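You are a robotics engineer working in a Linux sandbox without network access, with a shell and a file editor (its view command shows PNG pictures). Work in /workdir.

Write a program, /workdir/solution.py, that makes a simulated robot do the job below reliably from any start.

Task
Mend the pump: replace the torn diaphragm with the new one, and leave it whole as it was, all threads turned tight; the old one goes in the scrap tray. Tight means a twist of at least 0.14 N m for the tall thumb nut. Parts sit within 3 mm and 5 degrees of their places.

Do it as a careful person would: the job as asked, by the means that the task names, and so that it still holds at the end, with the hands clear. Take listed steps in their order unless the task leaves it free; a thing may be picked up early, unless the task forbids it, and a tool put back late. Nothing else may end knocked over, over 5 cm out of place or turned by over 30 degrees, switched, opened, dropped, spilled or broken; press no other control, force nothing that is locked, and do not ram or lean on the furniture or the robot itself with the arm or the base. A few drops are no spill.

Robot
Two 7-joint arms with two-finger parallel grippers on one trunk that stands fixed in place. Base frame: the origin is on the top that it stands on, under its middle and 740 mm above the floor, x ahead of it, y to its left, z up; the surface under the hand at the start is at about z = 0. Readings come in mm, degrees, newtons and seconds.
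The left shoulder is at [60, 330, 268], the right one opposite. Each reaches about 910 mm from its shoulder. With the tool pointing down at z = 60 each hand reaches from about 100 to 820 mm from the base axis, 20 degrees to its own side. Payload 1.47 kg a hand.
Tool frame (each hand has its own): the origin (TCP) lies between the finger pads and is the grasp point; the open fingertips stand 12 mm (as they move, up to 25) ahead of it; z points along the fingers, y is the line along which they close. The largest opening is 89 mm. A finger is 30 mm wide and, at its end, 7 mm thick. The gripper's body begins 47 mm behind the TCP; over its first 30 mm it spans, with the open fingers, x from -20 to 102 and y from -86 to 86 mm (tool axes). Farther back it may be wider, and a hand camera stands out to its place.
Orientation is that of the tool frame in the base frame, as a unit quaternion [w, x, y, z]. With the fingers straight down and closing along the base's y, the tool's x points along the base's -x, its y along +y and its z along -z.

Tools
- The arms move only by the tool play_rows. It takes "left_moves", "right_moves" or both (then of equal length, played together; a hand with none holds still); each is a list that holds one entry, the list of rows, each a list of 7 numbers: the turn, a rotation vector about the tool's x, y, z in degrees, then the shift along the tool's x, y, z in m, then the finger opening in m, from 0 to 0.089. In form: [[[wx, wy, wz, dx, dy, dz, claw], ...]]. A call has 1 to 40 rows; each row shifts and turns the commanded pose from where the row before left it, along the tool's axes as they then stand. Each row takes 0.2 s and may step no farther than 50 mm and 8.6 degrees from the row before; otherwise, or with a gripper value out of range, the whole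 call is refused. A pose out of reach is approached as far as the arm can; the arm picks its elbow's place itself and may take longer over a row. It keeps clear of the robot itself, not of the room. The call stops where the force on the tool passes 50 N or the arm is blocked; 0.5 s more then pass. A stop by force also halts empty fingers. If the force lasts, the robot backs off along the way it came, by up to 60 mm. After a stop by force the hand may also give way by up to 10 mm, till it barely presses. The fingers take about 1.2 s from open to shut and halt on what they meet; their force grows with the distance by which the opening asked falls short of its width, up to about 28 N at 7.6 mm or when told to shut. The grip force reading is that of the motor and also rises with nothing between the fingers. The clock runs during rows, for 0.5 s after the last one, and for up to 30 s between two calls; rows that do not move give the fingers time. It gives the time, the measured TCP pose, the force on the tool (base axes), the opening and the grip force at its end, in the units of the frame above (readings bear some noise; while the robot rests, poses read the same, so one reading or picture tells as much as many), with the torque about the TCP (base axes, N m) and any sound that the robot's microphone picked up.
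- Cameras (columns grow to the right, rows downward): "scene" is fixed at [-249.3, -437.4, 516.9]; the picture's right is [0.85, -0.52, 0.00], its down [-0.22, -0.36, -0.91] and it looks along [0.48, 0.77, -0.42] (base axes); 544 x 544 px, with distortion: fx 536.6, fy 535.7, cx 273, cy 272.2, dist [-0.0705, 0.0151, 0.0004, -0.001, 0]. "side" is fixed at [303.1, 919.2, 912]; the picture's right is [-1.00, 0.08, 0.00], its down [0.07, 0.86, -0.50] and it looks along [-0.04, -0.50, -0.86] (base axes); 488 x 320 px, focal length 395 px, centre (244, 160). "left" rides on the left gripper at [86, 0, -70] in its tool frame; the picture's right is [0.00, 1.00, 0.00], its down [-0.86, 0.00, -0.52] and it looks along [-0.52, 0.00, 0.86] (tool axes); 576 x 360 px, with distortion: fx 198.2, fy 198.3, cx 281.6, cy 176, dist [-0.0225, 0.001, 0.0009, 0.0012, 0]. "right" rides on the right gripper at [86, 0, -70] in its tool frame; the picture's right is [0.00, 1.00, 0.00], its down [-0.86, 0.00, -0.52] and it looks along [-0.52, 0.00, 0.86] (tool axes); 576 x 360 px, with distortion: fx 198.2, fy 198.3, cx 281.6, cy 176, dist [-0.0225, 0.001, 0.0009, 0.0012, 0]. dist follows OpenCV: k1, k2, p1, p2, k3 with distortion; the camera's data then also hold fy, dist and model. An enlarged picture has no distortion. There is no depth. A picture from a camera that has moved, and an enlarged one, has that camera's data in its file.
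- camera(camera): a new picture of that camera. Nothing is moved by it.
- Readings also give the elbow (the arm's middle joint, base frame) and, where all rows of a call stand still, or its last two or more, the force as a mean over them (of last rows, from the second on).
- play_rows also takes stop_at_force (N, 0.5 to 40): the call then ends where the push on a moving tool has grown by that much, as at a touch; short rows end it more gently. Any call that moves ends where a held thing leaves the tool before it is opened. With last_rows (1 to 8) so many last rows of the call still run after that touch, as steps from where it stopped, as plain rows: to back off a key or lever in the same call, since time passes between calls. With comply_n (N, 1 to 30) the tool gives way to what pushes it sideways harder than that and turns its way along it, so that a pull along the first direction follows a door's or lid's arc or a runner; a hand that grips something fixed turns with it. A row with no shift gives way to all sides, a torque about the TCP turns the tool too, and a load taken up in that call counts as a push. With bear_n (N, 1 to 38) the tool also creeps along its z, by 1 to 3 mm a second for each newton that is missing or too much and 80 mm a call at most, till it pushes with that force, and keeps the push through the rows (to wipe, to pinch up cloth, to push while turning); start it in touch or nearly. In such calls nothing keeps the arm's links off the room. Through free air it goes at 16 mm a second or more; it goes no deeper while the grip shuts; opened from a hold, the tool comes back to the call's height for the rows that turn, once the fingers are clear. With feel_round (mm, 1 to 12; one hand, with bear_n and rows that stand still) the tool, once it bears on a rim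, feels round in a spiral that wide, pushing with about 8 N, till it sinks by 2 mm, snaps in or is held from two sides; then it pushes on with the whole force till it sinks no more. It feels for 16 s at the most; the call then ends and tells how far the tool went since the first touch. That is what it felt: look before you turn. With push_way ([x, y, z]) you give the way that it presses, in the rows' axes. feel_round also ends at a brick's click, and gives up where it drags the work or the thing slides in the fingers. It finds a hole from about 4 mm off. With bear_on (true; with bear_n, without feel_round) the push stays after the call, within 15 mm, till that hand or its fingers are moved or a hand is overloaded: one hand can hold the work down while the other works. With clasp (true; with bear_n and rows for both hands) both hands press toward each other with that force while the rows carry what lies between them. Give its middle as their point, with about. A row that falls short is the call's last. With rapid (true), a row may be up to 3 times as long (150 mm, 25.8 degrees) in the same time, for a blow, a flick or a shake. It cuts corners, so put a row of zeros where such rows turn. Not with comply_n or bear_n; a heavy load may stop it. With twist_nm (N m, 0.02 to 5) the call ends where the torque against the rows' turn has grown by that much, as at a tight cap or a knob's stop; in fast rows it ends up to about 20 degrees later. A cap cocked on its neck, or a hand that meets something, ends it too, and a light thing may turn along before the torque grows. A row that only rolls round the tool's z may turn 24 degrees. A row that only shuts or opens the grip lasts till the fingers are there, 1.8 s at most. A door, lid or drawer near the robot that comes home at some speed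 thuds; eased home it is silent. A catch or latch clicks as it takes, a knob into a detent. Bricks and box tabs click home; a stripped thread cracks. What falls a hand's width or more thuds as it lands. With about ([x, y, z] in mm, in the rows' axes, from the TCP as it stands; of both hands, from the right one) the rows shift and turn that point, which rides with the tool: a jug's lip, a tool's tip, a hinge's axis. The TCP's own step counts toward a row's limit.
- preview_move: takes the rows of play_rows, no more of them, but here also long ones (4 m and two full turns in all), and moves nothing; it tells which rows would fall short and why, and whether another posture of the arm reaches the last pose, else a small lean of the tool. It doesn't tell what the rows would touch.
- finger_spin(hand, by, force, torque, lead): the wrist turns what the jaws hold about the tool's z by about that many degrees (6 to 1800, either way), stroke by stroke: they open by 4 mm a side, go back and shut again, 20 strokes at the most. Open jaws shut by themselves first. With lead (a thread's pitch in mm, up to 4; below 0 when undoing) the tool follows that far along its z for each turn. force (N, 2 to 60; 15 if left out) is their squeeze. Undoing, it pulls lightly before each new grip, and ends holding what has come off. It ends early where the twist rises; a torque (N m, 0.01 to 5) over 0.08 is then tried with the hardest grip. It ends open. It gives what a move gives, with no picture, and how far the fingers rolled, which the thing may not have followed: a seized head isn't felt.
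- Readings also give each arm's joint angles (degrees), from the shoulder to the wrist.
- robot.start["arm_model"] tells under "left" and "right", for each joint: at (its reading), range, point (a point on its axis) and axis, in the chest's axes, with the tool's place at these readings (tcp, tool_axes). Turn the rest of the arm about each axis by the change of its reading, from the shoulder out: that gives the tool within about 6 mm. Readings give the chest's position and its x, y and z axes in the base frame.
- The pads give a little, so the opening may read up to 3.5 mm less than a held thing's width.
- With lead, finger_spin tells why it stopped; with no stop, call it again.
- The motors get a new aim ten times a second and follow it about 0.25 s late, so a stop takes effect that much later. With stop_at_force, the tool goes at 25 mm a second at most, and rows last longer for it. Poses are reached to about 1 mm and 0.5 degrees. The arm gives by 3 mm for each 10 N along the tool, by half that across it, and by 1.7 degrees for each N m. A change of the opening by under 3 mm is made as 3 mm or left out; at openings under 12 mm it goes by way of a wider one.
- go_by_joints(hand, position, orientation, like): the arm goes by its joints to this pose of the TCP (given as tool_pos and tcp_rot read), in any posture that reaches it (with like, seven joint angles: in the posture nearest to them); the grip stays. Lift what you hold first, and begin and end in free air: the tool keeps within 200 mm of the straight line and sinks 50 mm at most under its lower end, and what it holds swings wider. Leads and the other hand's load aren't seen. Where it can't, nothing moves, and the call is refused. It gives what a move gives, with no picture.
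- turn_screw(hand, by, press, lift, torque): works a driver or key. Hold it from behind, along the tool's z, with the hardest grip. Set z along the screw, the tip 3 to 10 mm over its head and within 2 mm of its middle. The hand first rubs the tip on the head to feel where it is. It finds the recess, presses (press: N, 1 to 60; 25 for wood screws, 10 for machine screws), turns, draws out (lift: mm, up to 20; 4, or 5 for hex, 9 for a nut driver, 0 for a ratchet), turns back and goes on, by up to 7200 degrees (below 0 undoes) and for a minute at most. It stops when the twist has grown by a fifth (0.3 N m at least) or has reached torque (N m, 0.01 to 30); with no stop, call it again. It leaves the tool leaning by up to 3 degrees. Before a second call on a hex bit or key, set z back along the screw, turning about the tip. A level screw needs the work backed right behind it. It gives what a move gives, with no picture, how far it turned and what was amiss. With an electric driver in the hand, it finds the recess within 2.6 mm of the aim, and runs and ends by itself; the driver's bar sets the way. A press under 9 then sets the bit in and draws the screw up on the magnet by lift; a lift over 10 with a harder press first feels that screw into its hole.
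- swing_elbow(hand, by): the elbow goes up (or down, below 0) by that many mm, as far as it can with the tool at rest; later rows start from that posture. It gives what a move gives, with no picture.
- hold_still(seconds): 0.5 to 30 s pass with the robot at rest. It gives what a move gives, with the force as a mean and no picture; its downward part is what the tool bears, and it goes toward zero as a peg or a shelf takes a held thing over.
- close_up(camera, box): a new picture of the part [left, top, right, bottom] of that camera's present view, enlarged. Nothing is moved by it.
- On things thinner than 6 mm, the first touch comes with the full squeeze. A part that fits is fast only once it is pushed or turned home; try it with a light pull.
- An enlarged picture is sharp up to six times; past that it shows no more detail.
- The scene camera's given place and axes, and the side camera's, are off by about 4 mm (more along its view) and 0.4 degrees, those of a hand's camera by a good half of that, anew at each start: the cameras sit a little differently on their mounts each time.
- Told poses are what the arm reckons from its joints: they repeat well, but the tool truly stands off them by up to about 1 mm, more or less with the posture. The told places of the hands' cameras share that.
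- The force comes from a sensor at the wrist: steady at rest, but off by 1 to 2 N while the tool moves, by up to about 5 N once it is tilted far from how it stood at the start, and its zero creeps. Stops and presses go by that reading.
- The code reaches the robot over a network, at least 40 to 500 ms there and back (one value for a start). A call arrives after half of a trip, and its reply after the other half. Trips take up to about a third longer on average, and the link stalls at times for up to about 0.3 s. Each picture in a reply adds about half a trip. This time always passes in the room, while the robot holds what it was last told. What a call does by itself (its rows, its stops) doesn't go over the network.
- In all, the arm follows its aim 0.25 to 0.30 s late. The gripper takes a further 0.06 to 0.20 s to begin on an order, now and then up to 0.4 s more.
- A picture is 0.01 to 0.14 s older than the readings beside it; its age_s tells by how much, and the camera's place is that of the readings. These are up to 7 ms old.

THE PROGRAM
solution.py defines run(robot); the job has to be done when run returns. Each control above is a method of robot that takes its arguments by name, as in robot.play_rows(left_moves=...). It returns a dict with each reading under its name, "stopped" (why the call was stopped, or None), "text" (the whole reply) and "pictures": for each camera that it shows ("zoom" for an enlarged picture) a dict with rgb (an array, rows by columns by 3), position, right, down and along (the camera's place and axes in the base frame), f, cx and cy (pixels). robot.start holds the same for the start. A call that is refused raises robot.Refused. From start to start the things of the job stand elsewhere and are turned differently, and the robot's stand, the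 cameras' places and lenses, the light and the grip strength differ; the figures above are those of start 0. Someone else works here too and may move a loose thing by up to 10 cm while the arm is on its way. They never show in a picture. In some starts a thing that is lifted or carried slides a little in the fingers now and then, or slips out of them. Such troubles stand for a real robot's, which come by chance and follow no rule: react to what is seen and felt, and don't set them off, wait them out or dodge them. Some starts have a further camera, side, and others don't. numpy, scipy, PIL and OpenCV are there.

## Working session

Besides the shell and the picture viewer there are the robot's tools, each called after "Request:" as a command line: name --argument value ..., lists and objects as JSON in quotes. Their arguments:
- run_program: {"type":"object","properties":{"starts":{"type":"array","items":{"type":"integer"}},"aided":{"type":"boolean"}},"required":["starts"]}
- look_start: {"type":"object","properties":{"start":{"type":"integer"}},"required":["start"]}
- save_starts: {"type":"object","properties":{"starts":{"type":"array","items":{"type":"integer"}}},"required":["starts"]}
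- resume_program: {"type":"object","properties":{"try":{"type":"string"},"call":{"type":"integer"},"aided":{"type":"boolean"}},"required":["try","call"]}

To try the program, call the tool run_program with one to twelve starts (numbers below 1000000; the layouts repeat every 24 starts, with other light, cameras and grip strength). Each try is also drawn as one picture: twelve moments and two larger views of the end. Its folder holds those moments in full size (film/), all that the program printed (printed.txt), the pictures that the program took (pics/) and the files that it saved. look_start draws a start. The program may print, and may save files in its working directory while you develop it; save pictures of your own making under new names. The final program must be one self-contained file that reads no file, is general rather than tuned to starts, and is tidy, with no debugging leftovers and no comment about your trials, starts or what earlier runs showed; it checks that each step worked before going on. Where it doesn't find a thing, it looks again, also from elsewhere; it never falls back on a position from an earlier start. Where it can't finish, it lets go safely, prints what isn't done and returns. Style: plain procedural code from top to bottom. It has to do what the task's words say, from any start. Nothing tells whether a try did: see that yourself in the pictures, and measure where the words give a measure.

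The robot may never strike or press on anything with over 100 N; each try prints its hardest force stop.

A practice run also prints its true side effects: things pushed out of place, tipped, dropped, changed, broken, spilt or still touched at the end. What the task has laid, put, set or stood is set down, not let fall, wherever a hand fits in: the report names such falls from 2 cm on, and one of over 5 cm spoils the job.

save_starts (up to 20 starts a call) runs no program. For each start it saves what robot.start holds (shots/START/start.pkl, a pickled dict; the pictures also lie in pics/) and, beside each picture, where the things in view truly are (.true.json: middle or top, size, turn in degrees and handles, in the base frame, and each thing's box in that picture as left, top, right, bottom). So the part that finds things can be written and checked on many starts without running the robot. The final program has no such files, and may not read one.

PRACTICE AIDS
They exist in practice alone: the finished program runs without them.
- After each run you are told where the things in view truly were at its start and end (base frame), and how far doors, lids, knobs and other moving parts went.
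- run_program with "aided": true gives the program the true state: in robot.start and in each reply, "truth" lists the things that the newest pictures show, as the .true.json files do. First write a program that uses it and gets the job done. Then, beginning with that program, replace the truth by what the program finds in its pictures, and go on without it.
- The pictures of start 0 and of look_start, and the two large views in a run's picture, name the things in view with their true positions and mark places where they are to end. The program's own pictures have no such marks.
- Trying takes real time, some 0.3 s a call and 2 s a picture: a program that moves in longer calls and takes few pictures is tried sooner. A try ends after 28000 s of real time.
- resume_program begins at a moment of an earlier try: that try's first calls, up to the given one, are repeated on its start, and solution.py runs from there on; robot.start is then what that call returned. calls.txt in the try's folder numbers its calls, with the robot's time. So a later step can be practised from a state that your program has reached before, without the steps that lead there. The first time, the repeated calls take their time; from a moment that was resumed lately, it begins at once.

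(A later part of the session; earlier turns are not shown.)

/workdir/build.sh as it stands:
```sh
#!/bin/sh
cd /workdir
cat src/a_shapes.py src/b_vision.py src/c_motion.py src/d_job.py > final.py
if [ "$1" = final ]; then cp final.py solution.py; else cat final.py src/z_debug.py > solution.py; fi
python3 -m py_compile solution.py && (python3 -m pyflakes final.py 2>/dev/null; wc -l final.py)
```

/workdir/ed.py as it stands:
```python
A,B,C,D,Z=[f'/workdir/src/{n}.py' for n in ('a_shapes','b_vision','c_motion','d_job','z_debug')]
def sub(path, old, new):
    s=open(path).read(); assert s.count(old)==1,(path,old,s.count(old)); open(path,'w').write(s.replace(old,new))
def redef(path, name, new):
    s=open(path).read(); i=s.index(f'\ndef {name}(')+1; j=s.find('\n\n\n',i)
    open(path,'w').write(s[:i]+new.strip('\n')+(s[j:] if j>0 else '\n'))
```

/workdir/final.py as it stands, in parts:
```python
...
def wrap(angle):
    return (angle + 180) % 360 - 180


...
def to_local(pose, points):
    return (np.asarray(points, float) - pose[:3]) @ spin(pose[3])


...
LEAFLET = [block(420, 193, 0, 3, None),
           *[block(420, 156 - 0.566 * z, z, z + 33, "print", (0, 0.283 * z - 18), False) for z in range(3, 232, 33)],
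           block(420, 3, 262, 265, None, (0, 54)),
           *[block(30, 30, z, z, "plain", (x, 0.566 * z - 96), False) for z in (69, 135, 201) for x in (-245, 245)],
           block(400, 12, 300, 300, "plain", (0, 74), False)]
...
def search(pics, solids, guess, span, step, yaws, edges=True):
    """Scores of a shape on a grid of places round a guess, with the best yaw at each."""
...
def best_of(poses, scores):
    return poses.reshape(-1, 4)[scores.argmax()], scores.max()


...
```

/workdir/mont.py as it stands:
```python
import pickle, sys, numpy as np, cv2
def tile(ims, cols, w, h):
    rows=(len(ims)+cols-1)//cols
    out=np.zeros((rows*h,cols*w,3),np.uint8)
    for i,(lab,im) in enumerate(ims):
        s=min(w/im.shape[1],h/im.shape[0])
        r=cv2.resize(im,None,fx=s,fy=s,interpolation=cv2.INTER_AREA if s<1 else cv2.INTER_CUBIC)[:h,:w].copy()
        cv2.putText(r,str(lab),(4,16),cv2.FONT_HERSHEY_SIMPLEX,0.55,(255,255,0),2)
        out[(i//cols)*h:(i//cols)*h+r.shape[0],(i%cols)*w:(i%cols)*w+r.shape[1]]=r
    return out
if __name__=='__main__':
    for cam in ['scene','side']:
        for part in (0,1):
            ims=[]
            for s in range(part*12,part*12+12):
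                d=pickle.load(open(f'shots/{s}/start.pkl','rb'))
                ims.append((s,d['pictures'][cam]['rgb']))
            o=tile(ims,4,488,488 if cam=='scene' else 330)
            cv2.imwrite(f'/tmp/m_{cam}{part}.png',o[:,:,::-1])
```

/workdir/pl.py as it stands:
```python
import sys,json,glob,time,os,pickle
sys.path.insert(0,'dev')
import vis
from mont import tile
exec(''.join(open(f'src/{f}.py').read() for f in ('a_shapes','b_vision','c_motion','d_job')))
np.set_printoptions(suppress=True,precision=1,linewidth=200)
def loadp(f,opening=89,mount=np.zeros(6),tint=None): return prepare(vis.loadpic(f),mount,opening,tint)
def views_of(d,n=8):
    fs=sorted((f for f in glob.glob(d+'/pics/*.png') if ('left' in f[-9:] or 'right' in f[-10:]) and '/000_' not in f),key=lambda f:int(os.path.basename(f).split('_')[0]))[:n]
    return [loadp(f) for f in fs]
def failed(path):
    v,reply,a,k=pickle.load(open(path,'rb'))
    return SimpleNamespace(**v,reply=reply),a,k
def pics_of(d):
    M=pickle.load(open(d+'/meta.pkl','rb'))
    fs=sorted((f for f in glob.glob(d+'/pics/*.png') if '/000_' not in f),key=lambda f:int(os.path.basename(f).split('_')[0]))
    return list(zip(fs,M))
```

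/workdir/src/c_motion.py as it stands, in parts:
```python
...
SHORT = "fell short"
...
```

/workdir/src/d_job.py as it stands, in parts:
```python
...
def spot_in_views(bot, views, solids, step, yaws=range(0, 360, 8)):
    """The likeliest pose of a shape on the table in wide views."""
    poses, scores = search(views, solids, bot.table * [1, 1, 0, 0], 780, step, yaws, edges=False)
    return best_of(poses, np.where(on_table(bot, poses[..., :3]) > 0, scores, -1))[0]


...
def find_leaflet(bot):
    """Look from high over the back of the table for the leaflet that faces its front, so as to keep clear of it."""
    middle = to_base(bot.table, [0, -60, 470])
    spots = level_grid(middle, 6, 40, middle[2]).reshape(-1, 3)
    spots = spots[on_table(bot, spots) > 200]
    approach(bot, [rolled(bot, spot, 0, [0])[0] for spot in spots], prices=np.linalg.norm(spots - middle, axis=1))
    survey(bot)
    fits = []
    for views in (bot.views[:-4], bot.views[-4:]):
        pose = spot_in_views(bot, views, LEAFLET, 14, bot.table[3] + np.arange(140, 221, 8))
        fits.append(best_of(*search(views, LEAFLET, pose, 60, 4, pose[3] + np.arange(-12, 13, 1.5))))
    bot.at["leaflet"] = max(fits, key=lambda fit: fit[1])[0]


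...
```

Request:
run_program --starts '[2426,2429,2431,2439,2440,2445,2403,2423,2428,2434]' --aided true

```text
start 2426: the program ran to its end; ended at 51 s after 38 calls; force stops 0; side effects: none; picture: runs/026_start2426/film.png
truly, at the start (base frame, mm): vacuum pump middle [233.0, 275.0, 78.0], turned 66.0 degrees; new diaphragm middle [283.0, 522.0, 25.0], turned 99.0 degrees; valve plate middle [257.0, 329.0, 119.0], turned 66.0 degrees; pump head middle [260.0, 336.0, 139.0], turned 66.0 degrees; tall thumb nut middle [222.0, 345.0, 154.0], turned 66.0 degrees; tall thumb nut middle [258.0, 290.0, 154.0], turned 66.0 degrees; tall thumb nut middle [287.0, 355.0, 154.0], turned 66.0 degrees; scrap top [302.0, -192.0, 4.0], turned 80.0 degrees; spares board middle [283.0, 522.0, 9.0], turned 99.0 degrees; scrap tray middle [302.0, -192.0, 13.0], turned 80.0 degrees
truly, at the end (base frame, mm): vacuum pump middle [233.0, 275.0, 78.0], turned 66.0 degrees; new diaphragm middle [283.0, 522.0, 25.0], turned 99.0 degrees; valve plate middle [257.0, 329.0, 119.0], turned 66.0 degrees; pump head middle [260.0, 336.0, 139.0], turned 66.0 degrees; tall thumb nut middle [222.0, 345.0, 154.0], turned 66.0 degrees; tall thumb nut middle [258.0, 290.0, 154.0], turned 66.0 degrees; tall thumb nut middle [287.0, 355.0, 154.0], turned 66.0 degrees; scrap top [302.0, -192.0, 4.0], turned 80.0 degrees; pump leaflet middle [-181.0, 86.0, 133.0], turned 94.0 degrees
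Stopped: test. Not done: take off the first nut, take off the second nut, take off the third nut, take off the pump head, take off the valve plate, scrap the torn diaphragm, fit the new diaphragm, fit the valve plate, fit the pump head, fit the first nut, fit the second nut, fit the third nut

start 2429: the program ran to its end; ended at 60 s after 41 calls; force stops 0; side effects: none; picture: runs/026_start2429/film.png
truly, at the start (base frame, mm): vacuum pump middle [147.0, -99.0, 78.0], turned 80.0 degrees; new diaphragm middle [198.0, 96.0, 25.0], turned 81.0 degrees; valve plate middle [157.0, -40.0, 119.0], turned 80.0 degrees; pump head middle [159.0, -33.0, 139.0], turned 80.0 degrees; tall thumb nut middle [119.0, -33.0, 154.0], turned 80.0 degrees; tall thumb nut middle [167.0, -78.0, 154.0], turned 80.0 degrees; tall thumb nut middle [180.0, -8.0, 154.0], turned 80.0 degrees; scrap top [231.0, -621.0, 4.0], turned 75.0 degrees; scrap tray middle [231.0, -621.0, 13.0], turned 75.0 degrees; spares board middle [198.0, 96.0, 9.0], turned 81.0 degrees
truly, at the end (base frame, mm): vacuum pump middle [147.0, -99.0, 78.0], turned 80.0 degrees; new diaphragm middle [198.0, 96.0, 25.0], turned 81.0 degrees; valve plate middle [157.0, -40.0, 119.0], turned 80.0 degrees; pump head middle [159.0, -33.0, 139.0], turned 80.0 degrees; tall thumb nut middle [119.0, -33.0, 154.0], turned 80.0 degrees; tall thumb nut middle [167.0, -78.0, 154.0], turned 80.0 degrees; tall thumb nut middle [180.0, -8.0, 154.0], turned 80.0 degrees; scrap top [231.0, -621.0, 4.0], turned 75.0 degrees; pump leaflet middle [-203.0, -303.0, 133.0], turned 110.0 degrees
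Stopped: test. Not done: take off the first nut, take off the second nut, take off the third nut, take off the pump head, take off the valve plate, scrap the torn diaphragm, fit the new diaphragm, fit the valve plate, fit the pump head, fit the first nut, fit the second nut, fit the third nut

start 2431: the program ran to its end; ended at 57 s after 34 calls; force stops 0; side effects: none; picture: runs/026_start2431/film.png
truly, at the start (base frame, mm): vacuum pump middle [200.0, -106.0, 78.0], turned 23.0 degrees; new diaphragm middle [252.0, 225.0, 25.0], turned 89.0 degrees; valve plate middle [255.0, -83.0, 119.0], turned 23.0 degrees; pump head middle [262.0, -80.0, 139.0], turned 23.0 degrees; tall thumb nut middle [240.0, -47.0, 154.0], turned 23.0 degrees; tall thumb nut middle [229.0, -112.0, 154.0], turned 23.0 degrees; tall thumb nut middle [294.0, -84.0, 154.0], turned 23.0 degrees; scrap top [291.0, -503.0, 4.0], turned 90.0 degrees; scrap tray middle [291.0, -503.0, 13.0], turned 90.0 degrees
truly, at the end (base frame, mm): vacuum pump middle [200.0, -106.0, 78.0], turned 23.0 degrees; new diaphragm middle [252.0, 225.0, 25.0], turned 89.0 degrees; valve plate middle [255.0, -83.0, 119.0], turned 23.0 degrees; pump head middle [262.0, -80.0, 139.0], turned 23.0 degrees; tall thumb nut middle [240.0, -47.0, 154.0], turned 23.0 degrees; tall thumb nut middle [229.0, -112.0, 154.0], turned 23.0 degrees; tall thumb nut middle [294.0, -84.0, 154.0], turned 23.0 degrees; scrap top [291.0, -503.0, 4.0], turned 90.0 degrees; pump leaflet middle [-145.0, -268.0, 133.0], turned 85.0 degrees
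Stopped: test. Not done: take off the first nut, take off the second nut, take off the third nut, take off the pump head, take off the valve plate, scrap the torn diaphragm, fit the new diaphragm, fit the valve plate, fit the pump head, fit the first nut, fit the second nut, fit the third nut

start 2439: the program ran to its end; ended at 63 s after 38 calls; force stops 0; side effects: none; picture: runs/026_start2439/film.png
truly, at the start (base frame, mm): vacuum pump middle [157.0, -141.0, 78.0], turned 84.0 degrees; new diaphragm middle [254.0, 185.0, 25.0], turned 112.0 degrees; valve plate middle [164.0, -82.0, 119.0], turned 84.0 degrees; pump head middle [165.0, -74.0, 139.0], turned 84.0 degrees; tall thumb nut middle [125.0, -77.0, 154.0], turned 84.0 degrees; tall thumb nut middle [176.0, -119.0, 154.0], turned 84.0 degrees; tall thumb nut middle [184.0, -48.0, 154.0], turned 84.0 degrees; scrap top [133.0, -488.0, 4.0], turned 57.0 degrees; spares board middle [254.0, 185.0, 9.0], turned 112.0 degrees; scrap tray middle [133.0, -488.0, 13.0], turned 57.0 degrees
truly, at the end (base frame, mm): vacuum pump middle [157.0, -141.0, 78.0], turned 84.0 degrees; new diaphragm middle [254.0, 185.0, 25.0], turned 112.0 degrees; valve plate middle [164.0, -82.0, 119.0], turned 84.0 degrees; pump head middle [165.0, -74.0, 139.0], turned 84.0 degrees; tall thumb nut middle [125.0, -77.0, 154.0], turned 84.0 degrees; tall thumb nut middle [176.0, -119.0, 154.0], turned 84.0 degrees; tall thumb nut middle [184.0, -48.0, 154.0], turned 84.0 degrees; scrap top [133.0, -488.0, 4.0], turned 57.0 degrees; pump leaflet middle [-228.0, -246.0, 133.0], turned 72.0 degrees
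Stopped: test. Not done: take off the first nut, take off the second nut, take off the third nut, take off the pump head, take off the valve plate, scrap the torn diaphragm, fit the new diaphragm, fit the valve plate, fit the pump head, fit the first nut, fit the second nut, fit the third nut

start 2440: the program ran to its end; ended at 56 s after 40 calls; force stops 0; side effects: none; picture: runs/026_start2440/film.png
truly, at the start (base frame, mm): vacuum pump middle [175.0, -153.0, 78.0], turned 106.0 degrees; new diaphragm middle [158.0, 155.0, 25.0], turned 108.0 degrees; valve plate middle [159.0, -95.0, 119.0], turned 106.0 degrees; pump head middle [157.0, -88.0, 139.0], turned 106.0 degrees; tall thumb nut middle [121.0, -105.0, 154.0], turned 106.0 degrees; tall thumb nut middle [184.0, -125.0, 154.0], turned 106.0 degrees; tall thumb nut middle [165.0, -56.0, 154.0], turned 106.0 degrees; scrap top [199.0, -583.0, 4.0], turned 92.0 degrees; scrap tray middle [199.0, -583.0, 13.0], turned 92.0 degrees; spares board middle [158.0, 155.0, 9.0], turned 108.0 degrees
truly, at the end (base frame, mm): vacuum pump middle [175.0, -153.0, 78.0], turned 106.0 degrees; new diaphragm middle [158.0, 155.0, 25.0], turned 108.0 degrees; valve plate middle [159.0, -95.0, 119.0], turned 106.0 degrees; pump head middle [157.0, -88.0, 139.0], turned 106.0 degrees; tall thumb nut middle [121.0, -105.0, 154.0], turned 106.0 degrees; tall thumb nut middle [184.0, -125.0, 154.0], turned 106.0 degrees; tall thumb nut middle [165.0, -56.0, 154.0], turned 106.0 degrees; scrap top [199.0, -583.0, 4.0], turned 92.0 degrees; pump leaflet middle [-219.0, -220.0, 133.0], turned 95.0 degrees
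Stopped: test. Not done: take off the first nut, take off the second nut, take off the third nut, take off the pump head, take off the valve plate, scrap the torn diaphragm, fit the new diaphragm, fit the valve plate, fit the pump head, fit the first nut, fit the second nut, fit the third nut

start 2445: the program ran to its end; ended at 43 s after 36 calls; force stops 0; side effects: none; picture: runs/026_start2445/film.png
truly, at the start (base frame, mm): vacuum pump middle [199.0, -86.0, 78.0], turned 159.0 degrees; new diaphragm middle [257.0, 187.0, 25.0], turned 113.0 degrees; valve plate middle [143.0, -64.0, 119.0], turned 159.0 degrees; pump head middle [136.0, -61.0, 139.0], turned 159.0 degrees; tall thumb nut middle [129.0, -100.0, 154.0], turned 159.0 degrees; tall thumb nut middle [182.0, -61.0, 154.0], turned 159.0 degrees; tall thumb nut middle [116.0, -35.0, 154.0], turned 159.0 degrees; scrap top [188.0, -613.0, 4.0], turned 113.0 degrees; scrap tray middle [188.0, -613.0, 13.0], turned 113.0 degrees
truly, at the end (base frame, mm): vacuum pump middle [199.0, -86.0, 78.0], turned 159.0 degrees; new diaphragm middle [257.0, 187.0, 25.0], turned 113.0 degrees; valve plate middle [143.0, -64.0, 119.0], turned 159.0 degrees; pump head middle [136.0, -61.0, 139.0], turned 159.0 degrees; tall thumb nut middle [129.0, -100.0, 154.0], turned 159.0 degrees; tall thumb nut middle [182.0, -61.0, 154.0], turned 159.0 degrees; tall thumb nut middle [116.0, -35.0, 154.0], turned 159.0 degrees; scrap top [188.0, -613.0, 4.0], turned 113.0 degrees; pump leaflet middle [-171.0, -318.0, 133.0], turned 71.0 degrees
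Stopped: test. Not done: take off the first nut, take off the second nut, take off the third nut, take off the pump head, take off the valve plate, scrap the torn diaphragm, fit the new diaphragm, fit the valve plate, fit the pump head, fit the first nut, fit the second nut, fit the third nut

start 2403: the program ran to its end; ended at 43 s after 34 calls; force stops 0; side effects: none; picture: runs/026_start2403/film.png
truly, at the start (base frame, mm): vacuum pump middle [196.0, 204.0, 78.0], turned -177.0 degrees; new diaphragm middle [-137.0, 106.0, 25.0], turned -118.0 degrees; valve plate middle [136.0, 201.0, 119.0], turned -177.0 degrees; pump head middle [129.0, 201.0, 139.0], turned -177.0 degrees; tall thumb nut middle [138.0, 162.0, 154.0], turned -177.0 degrees; tall thumb nut middle [171.0, 219.0, 154.0], turned -177.0 degrees; tall thumb nut middle [100.0, 216.0, 154.0], turned -177.0 degrees; scrap top [429.0, 645.0, 4.0], turned -122.0 degrees; pump leaflet middle [428.0, 41.0, 133.0], turned -139.0 degrees; scrap tray middle [429.0, 645.0, 13.0], turned -122.0 degrees
truly, at the end (base frame, mm): vacuum pump middle [196.0, 204.0, 78.0], turned -177.0 degrees; new diaphragm middle [-137.0, 106.0, 25.0], turned -118.0 degrees; valve plate middle [136.0, 201.0, 119.0], turned -177.0 degrees; pump head middle [129.0, 201.0, 139.0], turned -177.0 degrees; tall thumb nut middle [138.0, 162.0, 154.0], turned -177.0 degrees; tall thumb nut middle [171.0, 219.0, 154.0], turned -177.0 degrees; tall thumb nut middle [100.0, 216.0, 154.0], turned -177.0 degrees; scrap top [429.0, 645.0, 4.0], turned -122.0 degrees; pump leaflet middle [428.0, 41.0, 133.0], turned -139.0 degrees
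Stopped: test. Not done: take off the first nut, take off the second nut, take off the third nut, take off the pump head, take off the valve plate, scrap the torn diaphragm, fit the new diaphragm, fit the valve plate, fit the pump head, fit the first nut, fit the second nut, fit the third nut

start 2423: the program ran to its end; ended at 55 s after 36 calls; force stops 0; side effects: none; picture: runs/026_start2423/film.png
truly, at the start (base frame, mm): vacuum pump middle [272.0, 369.0, 78.0], turned 173.0 degrees; new diaphragm middle [-132.0, 115.0, 25.0], turned -120.0 degrees; valve plate middle [213.0, 376.0, 119.0], turned 173.0 degrees; pump head middle [205.0, 377.0, 139.0], turned 173.0 degrees; tall thumb nut middle [208.0, 338.0, 154.0], turned 173.0 degrees; tall thumb nut middle [250.0, 388.0, 154.0], turned 173.0 degrees; tall thumb nut middle [180.0, 397.0, 154.0], turned 173.0 degrees; scrap top [457.0, 613.0, 4.0], turned -154.0 degrees; pump leaflet middle [447.0, 103.0, 133.0], turned -147.0 degrees
truly, at the end (base frame, mm): vacuum pump middle [272.0, 369.0, 78.0], turned 173.0 degrees; new diaphragm middle [-132.0, 115.0, 25.0], turned -120.0 degrees; valve plate middle [213.0, 376.0, 119.0], turned 173.0 degrees; pump head middle [205.0, 377.0, 139.0], turned 173.0 degrees; tall thumb nut middle [208.0, 338.0, 154.0], turned 173.0 degrees; tall thumb nut middle [250.0, 388.0, 154.0], turned 173.0 degrees; tall thumb nut middle [180.0, 397.0, 154.0], turned 173.0 degrees; scrap top [457.0, 613.0, 4.0], turned -154.0 degrees; pump leaflet middle [447.0, 103.0, 133.0], turned -147.0 degrees
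Stopped: test. Not done: take off the first nut, take off the second nut, take off the third nut, take off the pump head, take off the valve plate, scrap the torn diaphragm, fit the new diaphragm, fit the valve plate, fit the pump head, fit the first nut, fit the second nut, fit the third nut

start 2428: the program ran to its end; ended at 49 s after 34 calls; force stops 0; side effects: none; picture: runs/026_start2428/film.png
truly, at the start (base frame, mm): vacuum pump middle [312.0, 360.0, 78.0], turned -84.0 degrees; new diaphragm middle [-132.0, 125.0, 25.0], turned -141.0 degrees; valve plate middle [318.0, 300.0, 119.0], turned -84.0 degrees; pump head middle [319.0, 293.0, 139.0], turned -84.0 degrees; tall thumb nut middle [357.0, 304.0, 154.0], turned -84.0 degrees; tall thumb nut middle [298.0, 333.0, 154.0], turned -84.0 degrees; tall thumb nut middle [306.0, 263.0, 154.0], turned -84.0 degrees; scrap top [434.0, 587.0, 4.0], turned -141.0 degrees; pump leaflet middle [501.0, 154.0, 133.0], turned -147.0 degrees; scrap tray middle [434.0, 587.0, 13.0], turned -141.0 degrees
truly, at the end (base frame, mm): vacuum pump middle [312.0, 360.0, 78.0], turned -84.0 degrees; new diaphragm middle [-132.0, 125.0, 25.0], turned -141.0 degrees; valve plate middle [318.0, 300.0, 119.0], turned -84.0 degrees; pump head middle [319.0, 293.0, 139.0], turned -84.0 degrees; tall thumb nut middle [357.0, 304.0, 154.0], turned -84.0 degrees; tall thumb nut middle [298.0, 333.0, 154.0], turned -84.0 degrees; tall thumb nut middle [306.0, 263.0, 154.0], turned -84.0 degrees; scrap top [434.0, 587.0, 4.0], turned -141.0 degrees; pump leaflet middle [501.0, 154.0, 133.0], turned -147.0 degrees
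Stopped: test. Not done: take off the first nut, take off the second nut, take off the third nut, take off the pump head, take off the valve plate, scrap the torn diaphragm, fit the new diaphragm, fit the valve plate, fit the pump head, fit the first nut, fit the second nut, fit the third nut

start 2434: the program ran to its end; ended at 50 s after 30 calls; force stops 0; side effects: none; picture: runs/026_start2434/film.png
truly, at the start (base frame, mm): vacuum pump middle [221.0, 83.0, 78.0], turned -111.0 degrees; new diaphragm middle [78.0, -144.0, 25.0], turned -66.0 degrees; valve plate middle [199.0, 28.0, 119.0], turned -111.0 degrees; pump head middle [197.0, 21.0, 139.0], turned -111.0 degrees; tall thumb nut middle [236.0, 13.0, 154.0], turned -111.0 degrees; tall thumb nut middle [197.0, 66.0, 154.0], turned -111.0 degrees; tall thumb nut middle [171.0, 1.0, 154.0], turned -111.0 degrees; scrap top [10.0, 572.0, 4.0], turned -119.0 degrees; pump leaflet middle [477.0, 286.0, 133.0], turned -94.0 degrees
truly, at the end (base frame, mm): vacuum pump middle [221.0, 83.0, 78.0], turned -111.0 degrees; new diaphragm middle [78.0, -144.0, 25.0], turned -66.0 degrees; valve plate middle [199.0, 28.0, 119.0], turned -111.0 degrees; pump head middle [197.0, 21.0, 139.0], turned -111.0 degrees; tall thumb nut middle [236.0, 13.0, 154.0], turned -111.0 degrees; tall thumb nut middle [197.0, 66.0, 154.0], turned -111.0 degrees; tall thumb nut middle [171.0, 1.0, 154.0], turned -111.0 degrees; scrap top [10.0, 572.0, 4.0], turned -119.0 degrees; pump leaflet middle [477.0, 286.0, 133.0], turned -94.0 degrees
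Stopped: test. Not done: take off the first nut, take off the second nut, take off the third nut, take off the pump head, take off the valve plate, scrap the torn diaphragm, fit the new diaphragm, fit the valve plate, fit the pump head, fit the first nut, fit the second nut, fit the third nut
```

```bash
cd /workdir; for d in runs/026*; do echo -n "$d "; grep -h "LEAF" $d/log.txt | sed 's/  */ /g' | tr '\n' ' '; grep -o "('pump leaf[^)]*)" $d/log.txt | head -1; grep -h "STOP\|SHORT" $d/log.txt | head -2; done
```

```text
runs/026_start2403  42.6 LEAF [428. 42. 0. 220.] table [350. 180. 0. 46.5] hand [393.3 138.6 469.4 195.06 -0.13] ('pump leaf', [428.0, 41.0, 133.0], -139.0, 0)
runs/026_start2423  54.8 LEAF [450. 104. 0. 213.5] table [350. 190. 0. 45.] hand [392.2 147.7 469.5 196.21 0. ] ('pump leaf', [447.0, 103.0, 133.0], -147.0, 0)
runs/026_start2426  50.4 LEAF [-186. 132. 0. 453.] table [-20. 140. 0. 270.] hand [-79.8 139.8 469.7 98.6 -0.09] ('pump leaf', [-181.0, 86.0, 133.0], 94.0, 0)
runs/026_start2428  48.3 LEAF [500. 154. 0. 214.] table [360. 170. 0. 46.5] hand [403.5 128.8 470. 194.7 0.01] ('pump leaf', [501.0, 154.0, 133.0], -147.0, 0)
runs/026_start2429  59.3 LEAF [-208. -300. 0. 469.] table [ -60. -280. 0. 270.] hand [-119.3 -280.8 469.7 -60.41 -0.06] ('pump leaf', [-203.0, -303.0, 133.0], 110.0, 0)
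runs/026_start2431  56.0 LEAF [-148. -262. 0. 445.] table [ -10. -180. 0. 270.] hand [ -69.8 -180.1 469.8 -3.9 -0.11] ('pump leaf', [-145.0, -268.0, 133.0], 85.0, 0)
runs/026_start2434  49.8 LEAF [480. 282. 0. 265.5] table [310. 270. 0. 88.5] hand [370.2 268.6 469.9 213.83 -0.14] ('pump leaf', [477.0, 286.0, 133.0], -94.0, 0)
runs/026_start2439  62.1 LEAF [-228. -242. 0. 432.] table [ -60. -170. 0. 270.] hand [-119.8 -170.4 470.1 3.32 -0.11] ('pump leaf', [-228.0, -246.0, 133.0], 72.0, 0)
runs/026_start2440  55.7 LEAF [-220. -216. 0. 454.5] table [ -60. -220. 0. 270.] hand [-119.8 -220.2 469.6 -76.51 0.02] ('pump leaf', [-219.0, -220.0, 133.0], 95.0, 0)
runs/026_start2445  42.9 LEAF [-168. -300. 0. 429.] table [ -10. -220. 0. 270.] hand [ -70.1 -219.7 469.4 4.59 -0. ] ('pump leaf', [-171.0, -318.0, 133.0], 71.0, 0)
```

```bash
cd /workdir; cat > t11.py <<'E'
exec(open('pl.py').read())
import ast
from multiprocessing import Pool
def one(d):
    L=open(d+'/log.txt').read()
    T=re.findall(r"\('pump leaf', (\[[^\]]*\]), ([-\d.]+)",L)[0]; t=np.array([*ast.literal_eval(T[0])[:2],0,float(T[1])])
    bot=SimpleNamespace(table=np.array(re.search(r'table \[(.*?)\]',L)[1].split(),float)); VV=views_of(d,12); out=[]
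    for V in (VV[:8],VV[8:],VV):
        pose=spot_in_views(bot,V,LEAFLET,14,bot.table[3]+np.arange(140,221,8))
        pose,s=best_of(*search(V,LEAFLET,pose,60,4,pose[3]+np.arange(-12,13,1.5)))
        out.append(f"{to_local(t,pose[:3])[:2].round()} {wrap(pose[3]-t[3]):.0f} s{s:.2f}")
    return f"{d[5:]} "+' | '.join(out)
with Pool(2) as P:
    for r in P.imap(one,sorted(glob.glob('runs/026*'))): print(r,flush=True)
E
OMP_NUM_THREADS=1 python3 t11.py
```

```text
026_start2403 [ 1. -2.] -1 s0.35 | [-1. -1.] -1 s0.51 | [-1. -1.] -1 s0.38
026_start2423 [30.  3.] -0 s0.45 | [-3.  1.] 0 s0.54 | [-5.  2.] -0 s0.47
026_start2426 [-11.   8.] -8 s0.22 | [44.  2.] -1 s0.39 | [16.  4.] 0 s0.28
026_start2428 [3. 3.] -0 s0.47 | [ 1. -1.] 1 s0.62 | [2. 1.] 0 s0.49
026_start2429 [  15. -313.] -32 s0.24 | [5. 4.] -1 s0.50 | [-1.  1.] -1 s0.30
026_start2431 [ 361. -337.] 20 s0.23 | [6. 4.] 0 s0.50 | [10. -0.] 0 s0.31
026_start2434 [-0.  1.] -0 s0.40 | [-12.   2.] -1 s0.48 | [4. 1.] -0 s0.41
026_start2439 [ 10. -49.] 15 s0.24 | [10.  3.] 0 s0.45 | [2. 1.] 0 s0.34
026_start2440 [ 400. -405.] 40 s0.22 | [4. 1.] -0 s0.45 | [2. 1.] -0 s0.28
026_start2445 [ -38. -450.] -12 s0.20 | [3. 2.] -0 s0.43 | [3. 2.] -0 s0.31
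```

```bash
cd /workdir; cat > /tmp/e.py <<'E'
exec(open('/workdir/ed.py').read())
sub(D,'''    fits = []
    for views in (bot.views[:-4], bot.views[-4:]):
        pose = spot_in_views(bot, views, LEAFLET, 14, bot.table[3] + np.arange(140, 221, 8))
        fits.append(best_of(*search(views, LEAFLET, pose, 60, 4, pose[3] + np.arange(-12, 13, 1.5))))
    bot.at["leaflet"] = max(fits, key=lambda fit: fit[1])[0]
''','''    pose = spot_in_views(bot, bot.views[-4:], LEAFLET, 14, bot.table[3] + np.arange(140, 221, 8))
    bot.at["leaflet"], _ = best_of(*search(bot.views, LEAFLET, pose, 60, 4, pose[3] + np.arange(-12, 13, 1.5)))
''')
E
python3 /tmp/e.py; ./build.sh; cat > side.py <<'E'
# side.py RUN : how far things other than the parts moved, by the TRUTH lines
import sys,re,glob,ast,numpy as np
for d in sorted(glob.glob(f'runs/{sys.argv[1]}_start*')):
    L=open(d+'/log.txt').read(); out=[]
    for key in ('pump leaf','vacuum pu','spares bo','scrap tra'):
        T=re.findall(r"\('%s', (\[[^\]]*\]), ([-\d.]+)"%key,L)
        if T:
            a=np.array([[*ast.literal_eval(p)[:2],float(y)] for p,y in T]); e=a[-1]-a[0]; e[2]=(e[2]+180)%360-180
            if np.abs(e).max()>1.5: out.append(f'{key} {e}')
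    n=lambda p:len(re.findall(p,L))
    print(d[5:],int(d.split('start')[1])%24,'lost',n(' LOST '),'blocked',n('blocked|passed its'),'short',n(' SHORT '),'unscrew',n('> unscrew'),'fasten',n('> fasten'),'insert',n('> insert'),'look',n('> look_for'),*out)
E
python3 side.py 025
```

```text
1519 final.py
025_start2402 2 lost 1 blocked 0 short 0 unscrew 3 fasten 3 insert 6 look 4
025_start2403 3 lost 0 blocked 0 short 0 unscrew 5 fasten 3 insert 6 look 6 pump leaf [ 4. -6.  2.]
025_start2405 5 lost 0 blocked 0 short 0 unscrew 3 fasten 3 insert 7 look 4
025_start2408 8 lost 0 blocked 0 short 0 unscrew 3 fasten 0 insert 14 look 3
025_start2414 14 lost 0 blocked 0 short 0 unscrew 3 fasten 3 insert 6 look 4
025_start2416 16 lost 0 blocked 0 short 1 unscrew 3 fasten 3 insert 6 look 5 pump leaf [-67. -26.  11.]
025_start2418 18 lost 0 blocked 0 short 0 unscrew 3 fasten 3 insert 6 look 3
025_start2419 19 lost 0 blocked 0 short 0 unscrew 3 fasten 3 insert 6 look 3
025_start2420 20 lost 0 blocked 0 short 0 unscrew 3 fasten 3 insert 6 look 3 vacuum pu [-2. -1. -1.]
025_start2421 21 lost 0 blocked 0 short 0 unscrew 3 fasten 3 insert 6 look 3 pump leaf [-73. -15.  15.]
025_start2422 22 lost 0 blocked 0 short 0 unscrew 3 fasten 3 insert 6 look 3
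025_start2423 23 lost 0 blocked 0 short 0 unscrew 3 fasten 3 insert 6 look 3
```

Request:
run_program --starts '[2450,2453,2455,2463,2464,2469,2456,2448,2449,2452,2454,2457]' --aided true

```text
start 2450: the program ran to its end; ended at 974 s after 514 calls; force stops 0; side effects: none; picture: runs/027_start2450/film.png
truly, at the start (base frame, mm): vacuum pump middle [233.0, 275.0, 78.0], turned 66.0 degrees; new diaphragm middle [283.0, 522.0, 25.0], turned 99.0 degrees; valve plate middle [257.0, 329.0, 119.0], turned 66.0 degrees; pump head middle [260.0, 336.0, 139.0], turned 66.0 degrees; tall thumb nut middle [222.0, 345.0, 154.0], turned 66.0 degrees; tall thumb nut middle [258.0, 290.0, 154.0], turned 66.0 degrees; tall thumb nut middle [287.0, 355.0, 154.0], turned 66.0 degrees; scrap top [302.0, -192.0, 4.0], turned 80.0 degrees; spares board middle [283.0, 522.0, 9.0], turned 99.0 degrees
truly, at the end (base frame, mm): vacuum pump middle [232.0, 275.0, 78.0], turned 66.0 degrees; new diaphragm middle [257.0, 330.0, 107.0], turned 46.0 degrees; valve plate middle [257.0, 328.0, 119.0], turned 66.0 degrees; pump head middle [260.0, 336.0, 139.0], turned 67.0 degrees; tall thumb nut middle [221.0, 345.0, 154.0], turned 123.0 degrees; tall thumb nut middle [258.0, 290.0, 154.0], turned -77.0 degrees; tall thumb nut middle [286.0, 355.0, 154.0], turned -34.0 degrees; torn diaphragm middle [303.0, -195.0, 11.0], turned 9.0 degrees; scrap top [302.0, -192.0, 4.0], turned 80.0 degrees; spares board middle [283.0, 522.0, 9.0], turned 99.0 degrees
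The pump is mended and the torn diaphragm lies in the scrap tray.

start 2453: the program ran to its end; ended at 644 s after 369 calls; force stops 0; side effects: dp valves on the floor; picture: runs/027_start2453/film.png
truly, at the start (base frame, mm): vacuum pump middle [147.0, -99.0, 78.0], turned 80.0 degrees; new diaphragm middle [198.0, 96.0, 25.0], turned 81.0 degrees; valve plate middle [157.0, -40.0, 119.0], turned 80.0 degrees; pump head middle [159.0, -33.0, 139.0], turned 80.0 degrees; tall thumb nut middle [119.0, -33.0, 154.0], turned 80.0 degrees; tall thumb nut middle [167.0, -78.0, 154.0], turned 80.0 degrees; tall thumb nut middle [180.0, -8.0, 154.0], turned 80.0 degrees; scrap top [231.0, -621.0, 4.0], turned 75.0 degrees; spares board middle [198.0, 96.0, 9.0], turned 81.0 degrees; scrap tray middle [231.0, -621.0, 13.0], turned 75.0 degrees
truly, at the end (base frame, mm): vacuum pump middle [147.0, -99.0, 78.0], turned 80.0 degrees; new diaphragm middle [198.0, 97.0, 25.0], turned 81.0 degrees; valve plate middle [431.0, 92.0, -726.0], turned 60.0 degrees; pump head middle [267.0, 21.0, 36.0], turned 60.0 degrees; tall thumb nut middle [313.0, 39.0, 15.0], turned -81.0 degrees; tall thumb nut middle [325.0, 116.0, 13.0], turned -71.0 degrees; tall thumb nut middle [-8.0, 55.0, 10.0], turned -96.0 degrees; torn diaphragm middle [157.0, -40.0, 107.0], turned 80.0 degrees; scrap top [231.0, -621.0, 4.0], turned 75.0 degrees; spares board middle [198.0, 97.0, 9.0], turned 81.0 degrees
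Stopped: the valve plate isn't found. Not done: take off the valve plate, scrap the torn diaphragm, fit the new diaphragm, fit the valve plate, fit the pump head, fit the first nut, fit the second nut, fit the third nut

start 2455: the program ran to its end; ended at 1051 s after 442 calls; force stops 0; side effects: none; picture: runs/027_start2455/film.png
truly, at the start (base frame, mm): vacuum pump middle [200.0, -106.0, 78.0], turned 23.0 degrees; new diaphragm middle [252.0, 225.0, 25.0], turned 89.0 degrees; valve plate middle [255.0, -83.0, 119.0], turned 23.0 degrees; pump head middle [262.0, -80.0, 139.0], turned 23.0 degrees; tall thumb nut middle [240.0, -47.0, 154.0], turned 23.0 degrees; tall thumb nut middle [229.0, -112.0, 154.0], turned 23.0 degrees; tall thumb nut middle [294.0, -84.0, 154.0], turned 23.0 degrees; scrap top [291.0, -503.0, 4.0], turned 90.0 degrees; scrap tray middle [291.0, -503.0, 13.0], turned 90.0 degrees
truly, at the end (base frame, mm): vacuum pump middle [201.0, -107.0, 78.0], turned 23.0 degrees; new diaphragm middle [255.0, -83.0, 107.0], turned 70.0 degrees; valve plate middle [256.0, -84.0, 119.0], turned 23.0 degrees; pump head middle [263.0, -81.0, 139.0], turned 23.0 degrees; tall thumb nut middle [241.0, -48.0, 154.0], turned 168.0 degrees; tall thumb nut middle [230.0, -113.0, 154.0], turned -138.0 degrees; tall thumb nut middle [295.0, -85.0, 154.0], turned -170.0 degrees; torn diaphragm middle [288.0, -503.0, 11.0], turned -69.0 degrees; scrap top [291.0, -503.0, 4.0], turned 90.0 degrees
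The pump is mended and the torn diaphragm lies in the scrap tray.

start 2463: the program ran to its end; ended at 1131 s after 490 calls; force stops 0; side effects: none; picture: runs/027_start2463/film.png
truly, at the start (base frame, mm): vacuum pump middle [157.0, -141.0, 78.0], turned 84.0 degrees; new diaphragm middle [254.0, 185.0, 25.0], turned 112.0 degrees; valve plate middle [164.0, -82.0, 119.0], turned 84.0 degrees; pump head middle [165.0, -74.0, 139.0], turned 84.0 degrees; tall thumb nut middle [125.0, -77.0, 154.0], turned 84.0 degrees; tall thumb nut middle [176.0, -119.0, 154.0], turned 84.0 degrees; tall thumb nut middle [184.0, -48.0, 154.0], turned 84.0 degrees; scrap top [133.0, -488.0, 4.0], turned 57.0 degrees; scrap tray middle [133.0, -488.0, 13.0], turned 57.0 degrees; spares board middle [254.0, 185.0, 9.0], turned 112.0 degrees
truly, at the end (base frame, mm): vacuum pump middle [157.0, -141.0, 78.0], turned 84.0 degrees; new diaphragm middle [164.0, -81.0, 107.0], turned 118.0 degrees; valve plate middle [165.0, -82.0, 119.0], turned 84.0 degrees; pump head middle [166.0, -74.0, 139.0], turned 84.0 degrees; tall thumb nut middle [125.0, -77.0, 154.0], turned -14.0 degrees; tall thumb nut middle [176.0, -119.0, 154.0], turned -23.0 degrees; tall thumb nut middle [184.0, -48.0, 154.0], turned -126.0 degrees; torn diaphragm middle [130.0, -509.0, 11.0], turned -8.0 degrees; scrap top [133.0, -488.0, 4.0], turned 57.0 degrees
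The pump is mended and the torn diaphragm lies in the scrap tray.

start 2464: the program ran to its end; ended at 775 s after 505 calls; force stops 0; side effects: none; picture: runs/027_start2464/film.png
truly, at the start (base frame, mm): vacuum pump middle [175.0, -153.0, 78.0], turned 106.0 degrees; new diaphragm middle [158.0, 155.0, 25.0], turned 108.0 degrees; valve plate middle [159.0, -95.0, 119.0], turned 106.0 degrees; pump head middle [157.0, -88.0, 139.0], turned 106.0 degrees; tall thumb nut middle [121.0, -105.0, 154.0], turned 106.0 degrees; tall thumb nut middle [184.0, -125.0, 154.0], turned 106.0 degrees; tall thumb nut middle [165.0, -56.0, 154.0], turned 106.0 degrees; scrap top [199.0, -583.0, 4.0], turned 92.0 degrees; scrap tray middle [199.0, -583.0, 13.0], turned 92.0 degrees
truly, at the end (base frame, mm): vacuum pump middle [175.0, -153.0, 78.0], turned 106.0 degrees; new diaphragm middle [158.0, -95.0, 107.0], turned 96.0 degrees; valve plate middle [158.0, -95.0, 119.0], turned 106.0 degrees; pump head middle [10.0, 147.0, 18.0], turned 22.0 degrees; tall thumb nut middle [232.0, 37.0, 13.0], turned -43.0 degrees; tall thumb nut middle [170.0, 49.0, 13.0], turned -46.0 degrees; tall thumb nut middle [255.0, -35.0, 13.0], turned -48.0 degrees; torn diaphragm middle [197.0, -584.0, 11.0], turned -18.0 degrees; scrap top [199.0, -584.0, 4.0], turned 92.0 degrees; spares board middle [158.0, 155.0, 9.0], turned 108.0 degrees; pump leaflet middle [-219.0, -220.0, 133.0], turned 95.0 degrees
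Stopped: the pump head doesn't go into its place. Not done: fit the pump head, fit the first nut, fit the second nut, fit the third nut

start 2469: the program ran to its end; ended at 990 s after 473 calls; force stops 0; side effects: none; picture: runs/027_start2469/film.png
truly, at the start (base frame, mm): vacuum pump middle [199.0, -86.0, 78.0], turned 159.0 degrees; new diaphragm middle [257.0, 187.0, 25.0], turned 113.0 degrees; valve plate middle [143.0, -64.0, 119.0], turned 159.0 degrees; pump head middle [136.0, -61.0, 139.0], turned 159.0 degrees; tall thumb nut middle [129.0, -100.0, 154.0], turned 159.0 degrees; tall thumb nut middle [182.0, -61.0, 154.0], turned 159.0 degrees; tall thumb nut middle [116.0, -35.0, 154.0], turned 159.0 degrees; scrap top [188.0, -613.0, 4.0], turned 113.0 degrees; spares board middle [257.0, 187.0, 9.0], turned 113.0 degrees; scrap tray middle [188.0, -613.0, 13.0], turned 113.0 degrees
truly, at the end (base frame, mm): vacuum pump middle [199.0, -86.0, 78.0], turned 158.0 degrees; new diaphragm middle [143.0, -63.0, 107.0], turned 117.0 degrees; valve plate middle [143.0, -64.0, 119.0], turned 158.0 degrees; pump head middle [136.0, -61.0, 139.0], turned 159.0 degrees; tall thumb nut middle [129.0, -100.0, 154.0], turned 10.0 degrees; tall thumb nut middle [182.0, -61.0, 154.0], turned -12.0 degrees; tall thumb nut middle [116.0, -35.0, 154.0], turned 21.0 degrees; torn diaphragm middle [189.0, -615.0, 11.0], turned 22.0 degrees; scrap top [188.0, -613.0, 4.0], turned 113.0 degrees; spares board middle [257.0, 188.0, 9.0], turned 113.0 degrees
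The pump is mended and the torn diaphragm lies in the scrap tray.

start 2456: the program ran to its end; ended at 909 s after 472 calls; force stops 0; side effects: none; picture: runs/027_start2456/film.png
truly, at the start (base frame, mm): vacuum pump middle [132.0, 121.0, 78.0], turned -128.0 degrees; new diaphragm middle [-179.0, 63.0, 25.0], turned -143.0 degrees; valve plate middle [95.0, 74.0, 119.0], turned -128.0 degrees; pump head middle [90.0, 68.0, 139.0], turned -128.0 degrees; tall thumb nut middle [125.0, 50.0, 154.0], turned -128.0 degrees; tall thumb nut middle [104.0, 112.0, 154.0], turned -128.0 degrees; tall thumb nut middle [60.0, 57.0, 154.0], turned -128.0 degrees; scrap top [301.0, 567.0, 4.0], turned -152.0 degrees; pump leaflet middle [472.0, 106.0, 133.0], turned -120.0 degrees; scrap tray middle [301.0, 567.0, 13.0], turned -152.0 degrees
truly, at the end (base frame, mm): vacuum pump middle [132.0, 121.0, 78.0], turned -128.0 degrees; new diaphragm middle [95.0, 74.0, 107.0], turned -72.0 degrees; valve plate middle [94.0, 74.0, 119.0], turned -128.0 degrees; pump head middle [90.0, 68.0, 139.0], turned -129.0 degrees; tall thumb nut middle [125.0, 50.0, 154.0], turned 88.0 degrees; tall thumb nut middle [103.0, 112.0, 154.0], turned 57.0 degrees; tall thumb nut middle [60.0, 56.0, 154.0], turned -143.0 degrees; torn diaphragm middle [297.0, 569.0, 11.0], turned 1.0 degrees; scrap top [301.0, 567.0, 4.0], turned -152.0 degrees; spares board middle [-179.0, 63.0, 9.0], turned -143.0 degrees
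The pump is mended and the torn diaphragm lies in the scrap tray.

start 2448: the program ran to its end; ended at 926 s after 453 calls; force stops 0; side effects: none; picture: runs/027_start2448/film.png
truly, at the start (base frame, mm): vacuum pump middle [319.0, 369.0, 78.0], turned 169.0 degrees; new diaphragm middle [-137.0, 89.0, 25.0], turned -129.0 degrees; valve plate middle [260.0, 380.0, 119.0], turned 169.0 degrees; pump head middle [253.0, 382.0, 139.0], turned 169.0 degrees; tall thumb nut middle [253.0, 342.0, 154.0], turned 169.0 degrees; tall thumb nut middle [298.0, 390.0, 154.0], turned 169.0 degrees; tall thumb nut middle [229.0, 403.0, 154.0], turned 169.0 degrees; scrap top [383.0, 601.0, 4.0], turned -113.0 degrees; pump leaflet middle [504.0, 170.0, 133.0], turned -138.0 degrees; scrap tray middle [383.0, 601.0, 13.0], turned -113.0 degrees
truly, at the end (base frame, mm): vacuum pump middle [319.0, 368.0, 78.0], turned 169.0 degrees; new diaphragm middle [261.0, 379.0, 107.0], turned 17.0 degrees; valve plate middle [260.0, 380.0, 119.0], turned 169.0 degrees; pump head middle [253.0, 381.0, 139.0], turned 169.0 degrees; tall thumb nut middle [253.0, 341.0, 154.0], turned -12.0 degrees; tall thumb nut middle [298.0, 389.0, 154.0], turned 54.0 degrees; tall thumb nut middle [228.0, 402.0, 154.0], turned -6.0 degrees; torn diaphragm middle [385.0, 601.0, 11.0], turned -168.0 degrees; scrap top [384.0, 601.0, 4.0], turned -113.0 degrees; scrap tray middle [384.0, 601.0, 13.0], turned -113.0 degrees; pump leaflet middle [504.0, 170.0, 133.0], turned -138.0 degrees
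The pump is mended and the torn diaphragm lies in the scrap tray.

start 2449: the program ran to its end; ended at 938 s after 459 calls; force stops 0; side effects: none; picture: runs/027_start2449/film.png
truly, at the start (base frame, mm): vacuum pump middle [178.0, 119.0, 78.0], turned -52.0 degrees; new diaphragm middle [85.0, -114.0, 25.0], turned -99.0 degrees; valve plate middle [215.0, 72.0, 119.0], turned -52.0 degrees; pump head middle [219.0, 66.0, 139.0], turned -52.0 degrees; tall thumb nut middle [246.0, 96.0, 154.0], turned -52.0 degrees; tall thumb nut middle [180.0, 89.0, 154.0], turned -52.0 degrees; tall thumb nut middle [224.0, 34.0, 154.0], turned -52.0 degrees; scrap top [108.0, 563.0, 4.0], turned -115.0 degrees; pump leaflet middle [457.0, 374.0, 133.0], turned -105.0 degrees
truly, at the end (base frame, mm): vacuum pump middle [178.0, 119.0, 78.0], turned -52.0 degrees; new diaphragm middle [215.0, 71.0, 107.0], turned -141.0 degrees; valve plate middle [214.0, 73.0, 119.0], turned -53.0 degrees; pump head middle [219.0, 66.0, 139.0], turned -53.0 degrees; tall thumb nut middle [245.0, 96.0, 154.0], turned 159.0 degrees; tall thumb nut middle [180.0, 90.0, 154.0], turned 118.0 degrees; tall thumb nut middle [223.0, 34.0, 154.0], turned 83.0 degrees; torn diaphragm middle [105.0, 567.0, 11.0], turned 93.0 degrees; scrap top [108.0, 563.0, 4.0], turned -115.0 degrees; spares board middle [85.0, -114.0, 9.0], turned -99.0 degrees
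The pump is mended and the torn diaphragm lies in the scrap tray.

start 2452: the program ran to its end; ended at 794 s after 498 calls; force stops 0; side effects: none; picture: runs/027_start2452/film.png
truly, at the start (base frame, mm): vacuum pump middle [312.0, 360.0, 78.0], turned -84.0 degrees; new diaphragm middle [-132.0, 125.0, 25.0], turned -141.0 degrees; valve plate middle [318.0, 300.0, 119.0], turned -84.0 degrees; pump head middle [319.0, 293.0, 139.0], turned -84.0 degrees; tall thumb nut middle [357.0, 304.0, 154.0], turned -84.0 degrees; tall thumb nut middle [298.0, 333.0, 154.0], turned -84.0 degrees; tall thumb nut middle [306.0, 263.0, 154.0], turned -84.0 degrees; scrap top [434.0, 587.0, 4.0], turned -141.0 degrees; pump leaflet middle [501.0, 154.0, 133.0], turned -147.0 degrees; scrap tray middle [434.0, 587.0, 13.0], turned -141.0 degrees
truly, at the end (base frame, mm): 
Stopped: the new diaphragm doesn't go into its place. Not done: fit the new diaphragm, fit the valve plate, fit the pump head, fit the first nut, fit the second nut, fit the third nut

start 2454: the program ran to its end; ended at 1098 s after 461 calls; force stops 0; side effects: none; picture: runs/027_start2454/film.png
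truly, at the start (base frame, mm): vacuum pump middle [183.0, 165.0, 78.0], turned -107.0 degrees; new diaphragm middle [-127.0, 102.0, 25.0], turned -119.0 degrees; valve plate middle [166.0, 108.0, 119.0], turned -107.0 degrees; pump head middle [163.0, 101.0, 139.0], turned -107.0 degrees; tall thumb nut middle [203.0, 96.0, 154.0], turned -107.0 degrees; tall thumb nut middle [160.0, 146.0, 154.0], turned -107.0 degrees; tall thumb nut middle [139.0, 79.0, 154.0], turned -107.0 degrees; scrap top [385.0, 624.0, 4.0], turned -169.0 degrees; pump leaflet middle [447.0, 71.0, 133.0], turned -143.0 degrees; scrap tray middle [385.0, 624.0, 13.0], turned -169.0 degrees
truly, at the end (base frame, mm): vacuum pump middle [183.0, 165.0, 78.0], turned -107.0 degrees; new diaphragm middle [165.0, 108.0, 107.0], turned -70.0 degrees; valve plate middle [166.0, 107.0, 119.0], turned -107.0 degrees; pump head middle [164.0, 100.0, 139.0], turned -107.0 degrees; tall thumb nut middle [203.0, 96.0, 154.0], turned 30.0 degrees; tall thumb nut middle [160.0, 146.0, 154.0], turned 94.0 degrees; tall thumb nut middle [139.0, 79.0, 154.0], turned 57.0 degrees; torn diaphragm middle [383.0, 625.0, 11.0], turned -1.0 degrees; scrap top [386.0, 624.0, 4.0], turned -169.0 degrees; pump leaflet middle [447.0, 71.0, 133.0], turned -143.0 degrees; spares board middle [-127.0, 102.0, 9.0], turned -119.0 degrees
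The pump is mended and the torn diaphragm lies in the scrap tray.

start 2457: the program ran to its end; ended at 999 s after 597 calls; force stops 0; side effects: none; picture: runs/027_start2457/film.png
truly, at the start (base frame, mm): vacuum pump middle [255.0, 211.0, 78.0], turned -146.0 degrees; new diaphragm middle [-163.0, 8.0, 25.0], turned -159.0 degrees; valve plate middle [205.0, 177.0, 119.0], turned -146.0 degrees; pump head middle [199.0, 173.0, 139.0], turned -146.0 degrees; tall thumb nut middle [227.0, 145.0, 154.0], turned -146.0 degrees; tall thumb nut middle [225.0, 210.0, 154.0], turned -146.0 degrees; tall thumb nut middle [166.0, 171.0, 154.0], turned -146.0 degrees; scrap top [361.0, 568.0, 4.0], turned -153.0 degrees; pump leaflet middle [384.0, 7.0, 133.0], turned -135.0 degrees; scrap tray middle [361.0, 568.0, 13.0], turned -153.0 degrees
truly, at the end (base frame, mm): vacuum pump middle [254.0, 211.0, 78.0], turned -145.0 degrees; new diaphragm middle [204.0, 177.0, 107.0], turned -125.0 degrees; valve plate middle [205.0, 177.0, 119.0], turned -146.0 degrees; pump head middle [198.0, 172.0, 139.0], turned -145.0 degrees; tall thumb nut middle [227.0, 145.0, 154.0], turned 24.0 degrees; tall thumb nut middle [224.0, 210.0, 154.0], turned 76.0 degrees; tall thumb nut middle [166.0, 170.0, 154.0], turned 107.0 degrees; torn diaphragm middle [362.0, 572.0, 11.0], turned -68.0 degrees; scrap top [363.0, 569.0, 4.0], turned -153.0 degrees; pump leaflet middle [384.0, 7.0, 133.0], turned -135.0 degrees
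The pump is mended and the torn diaphragm lies in the scrap tray.
```

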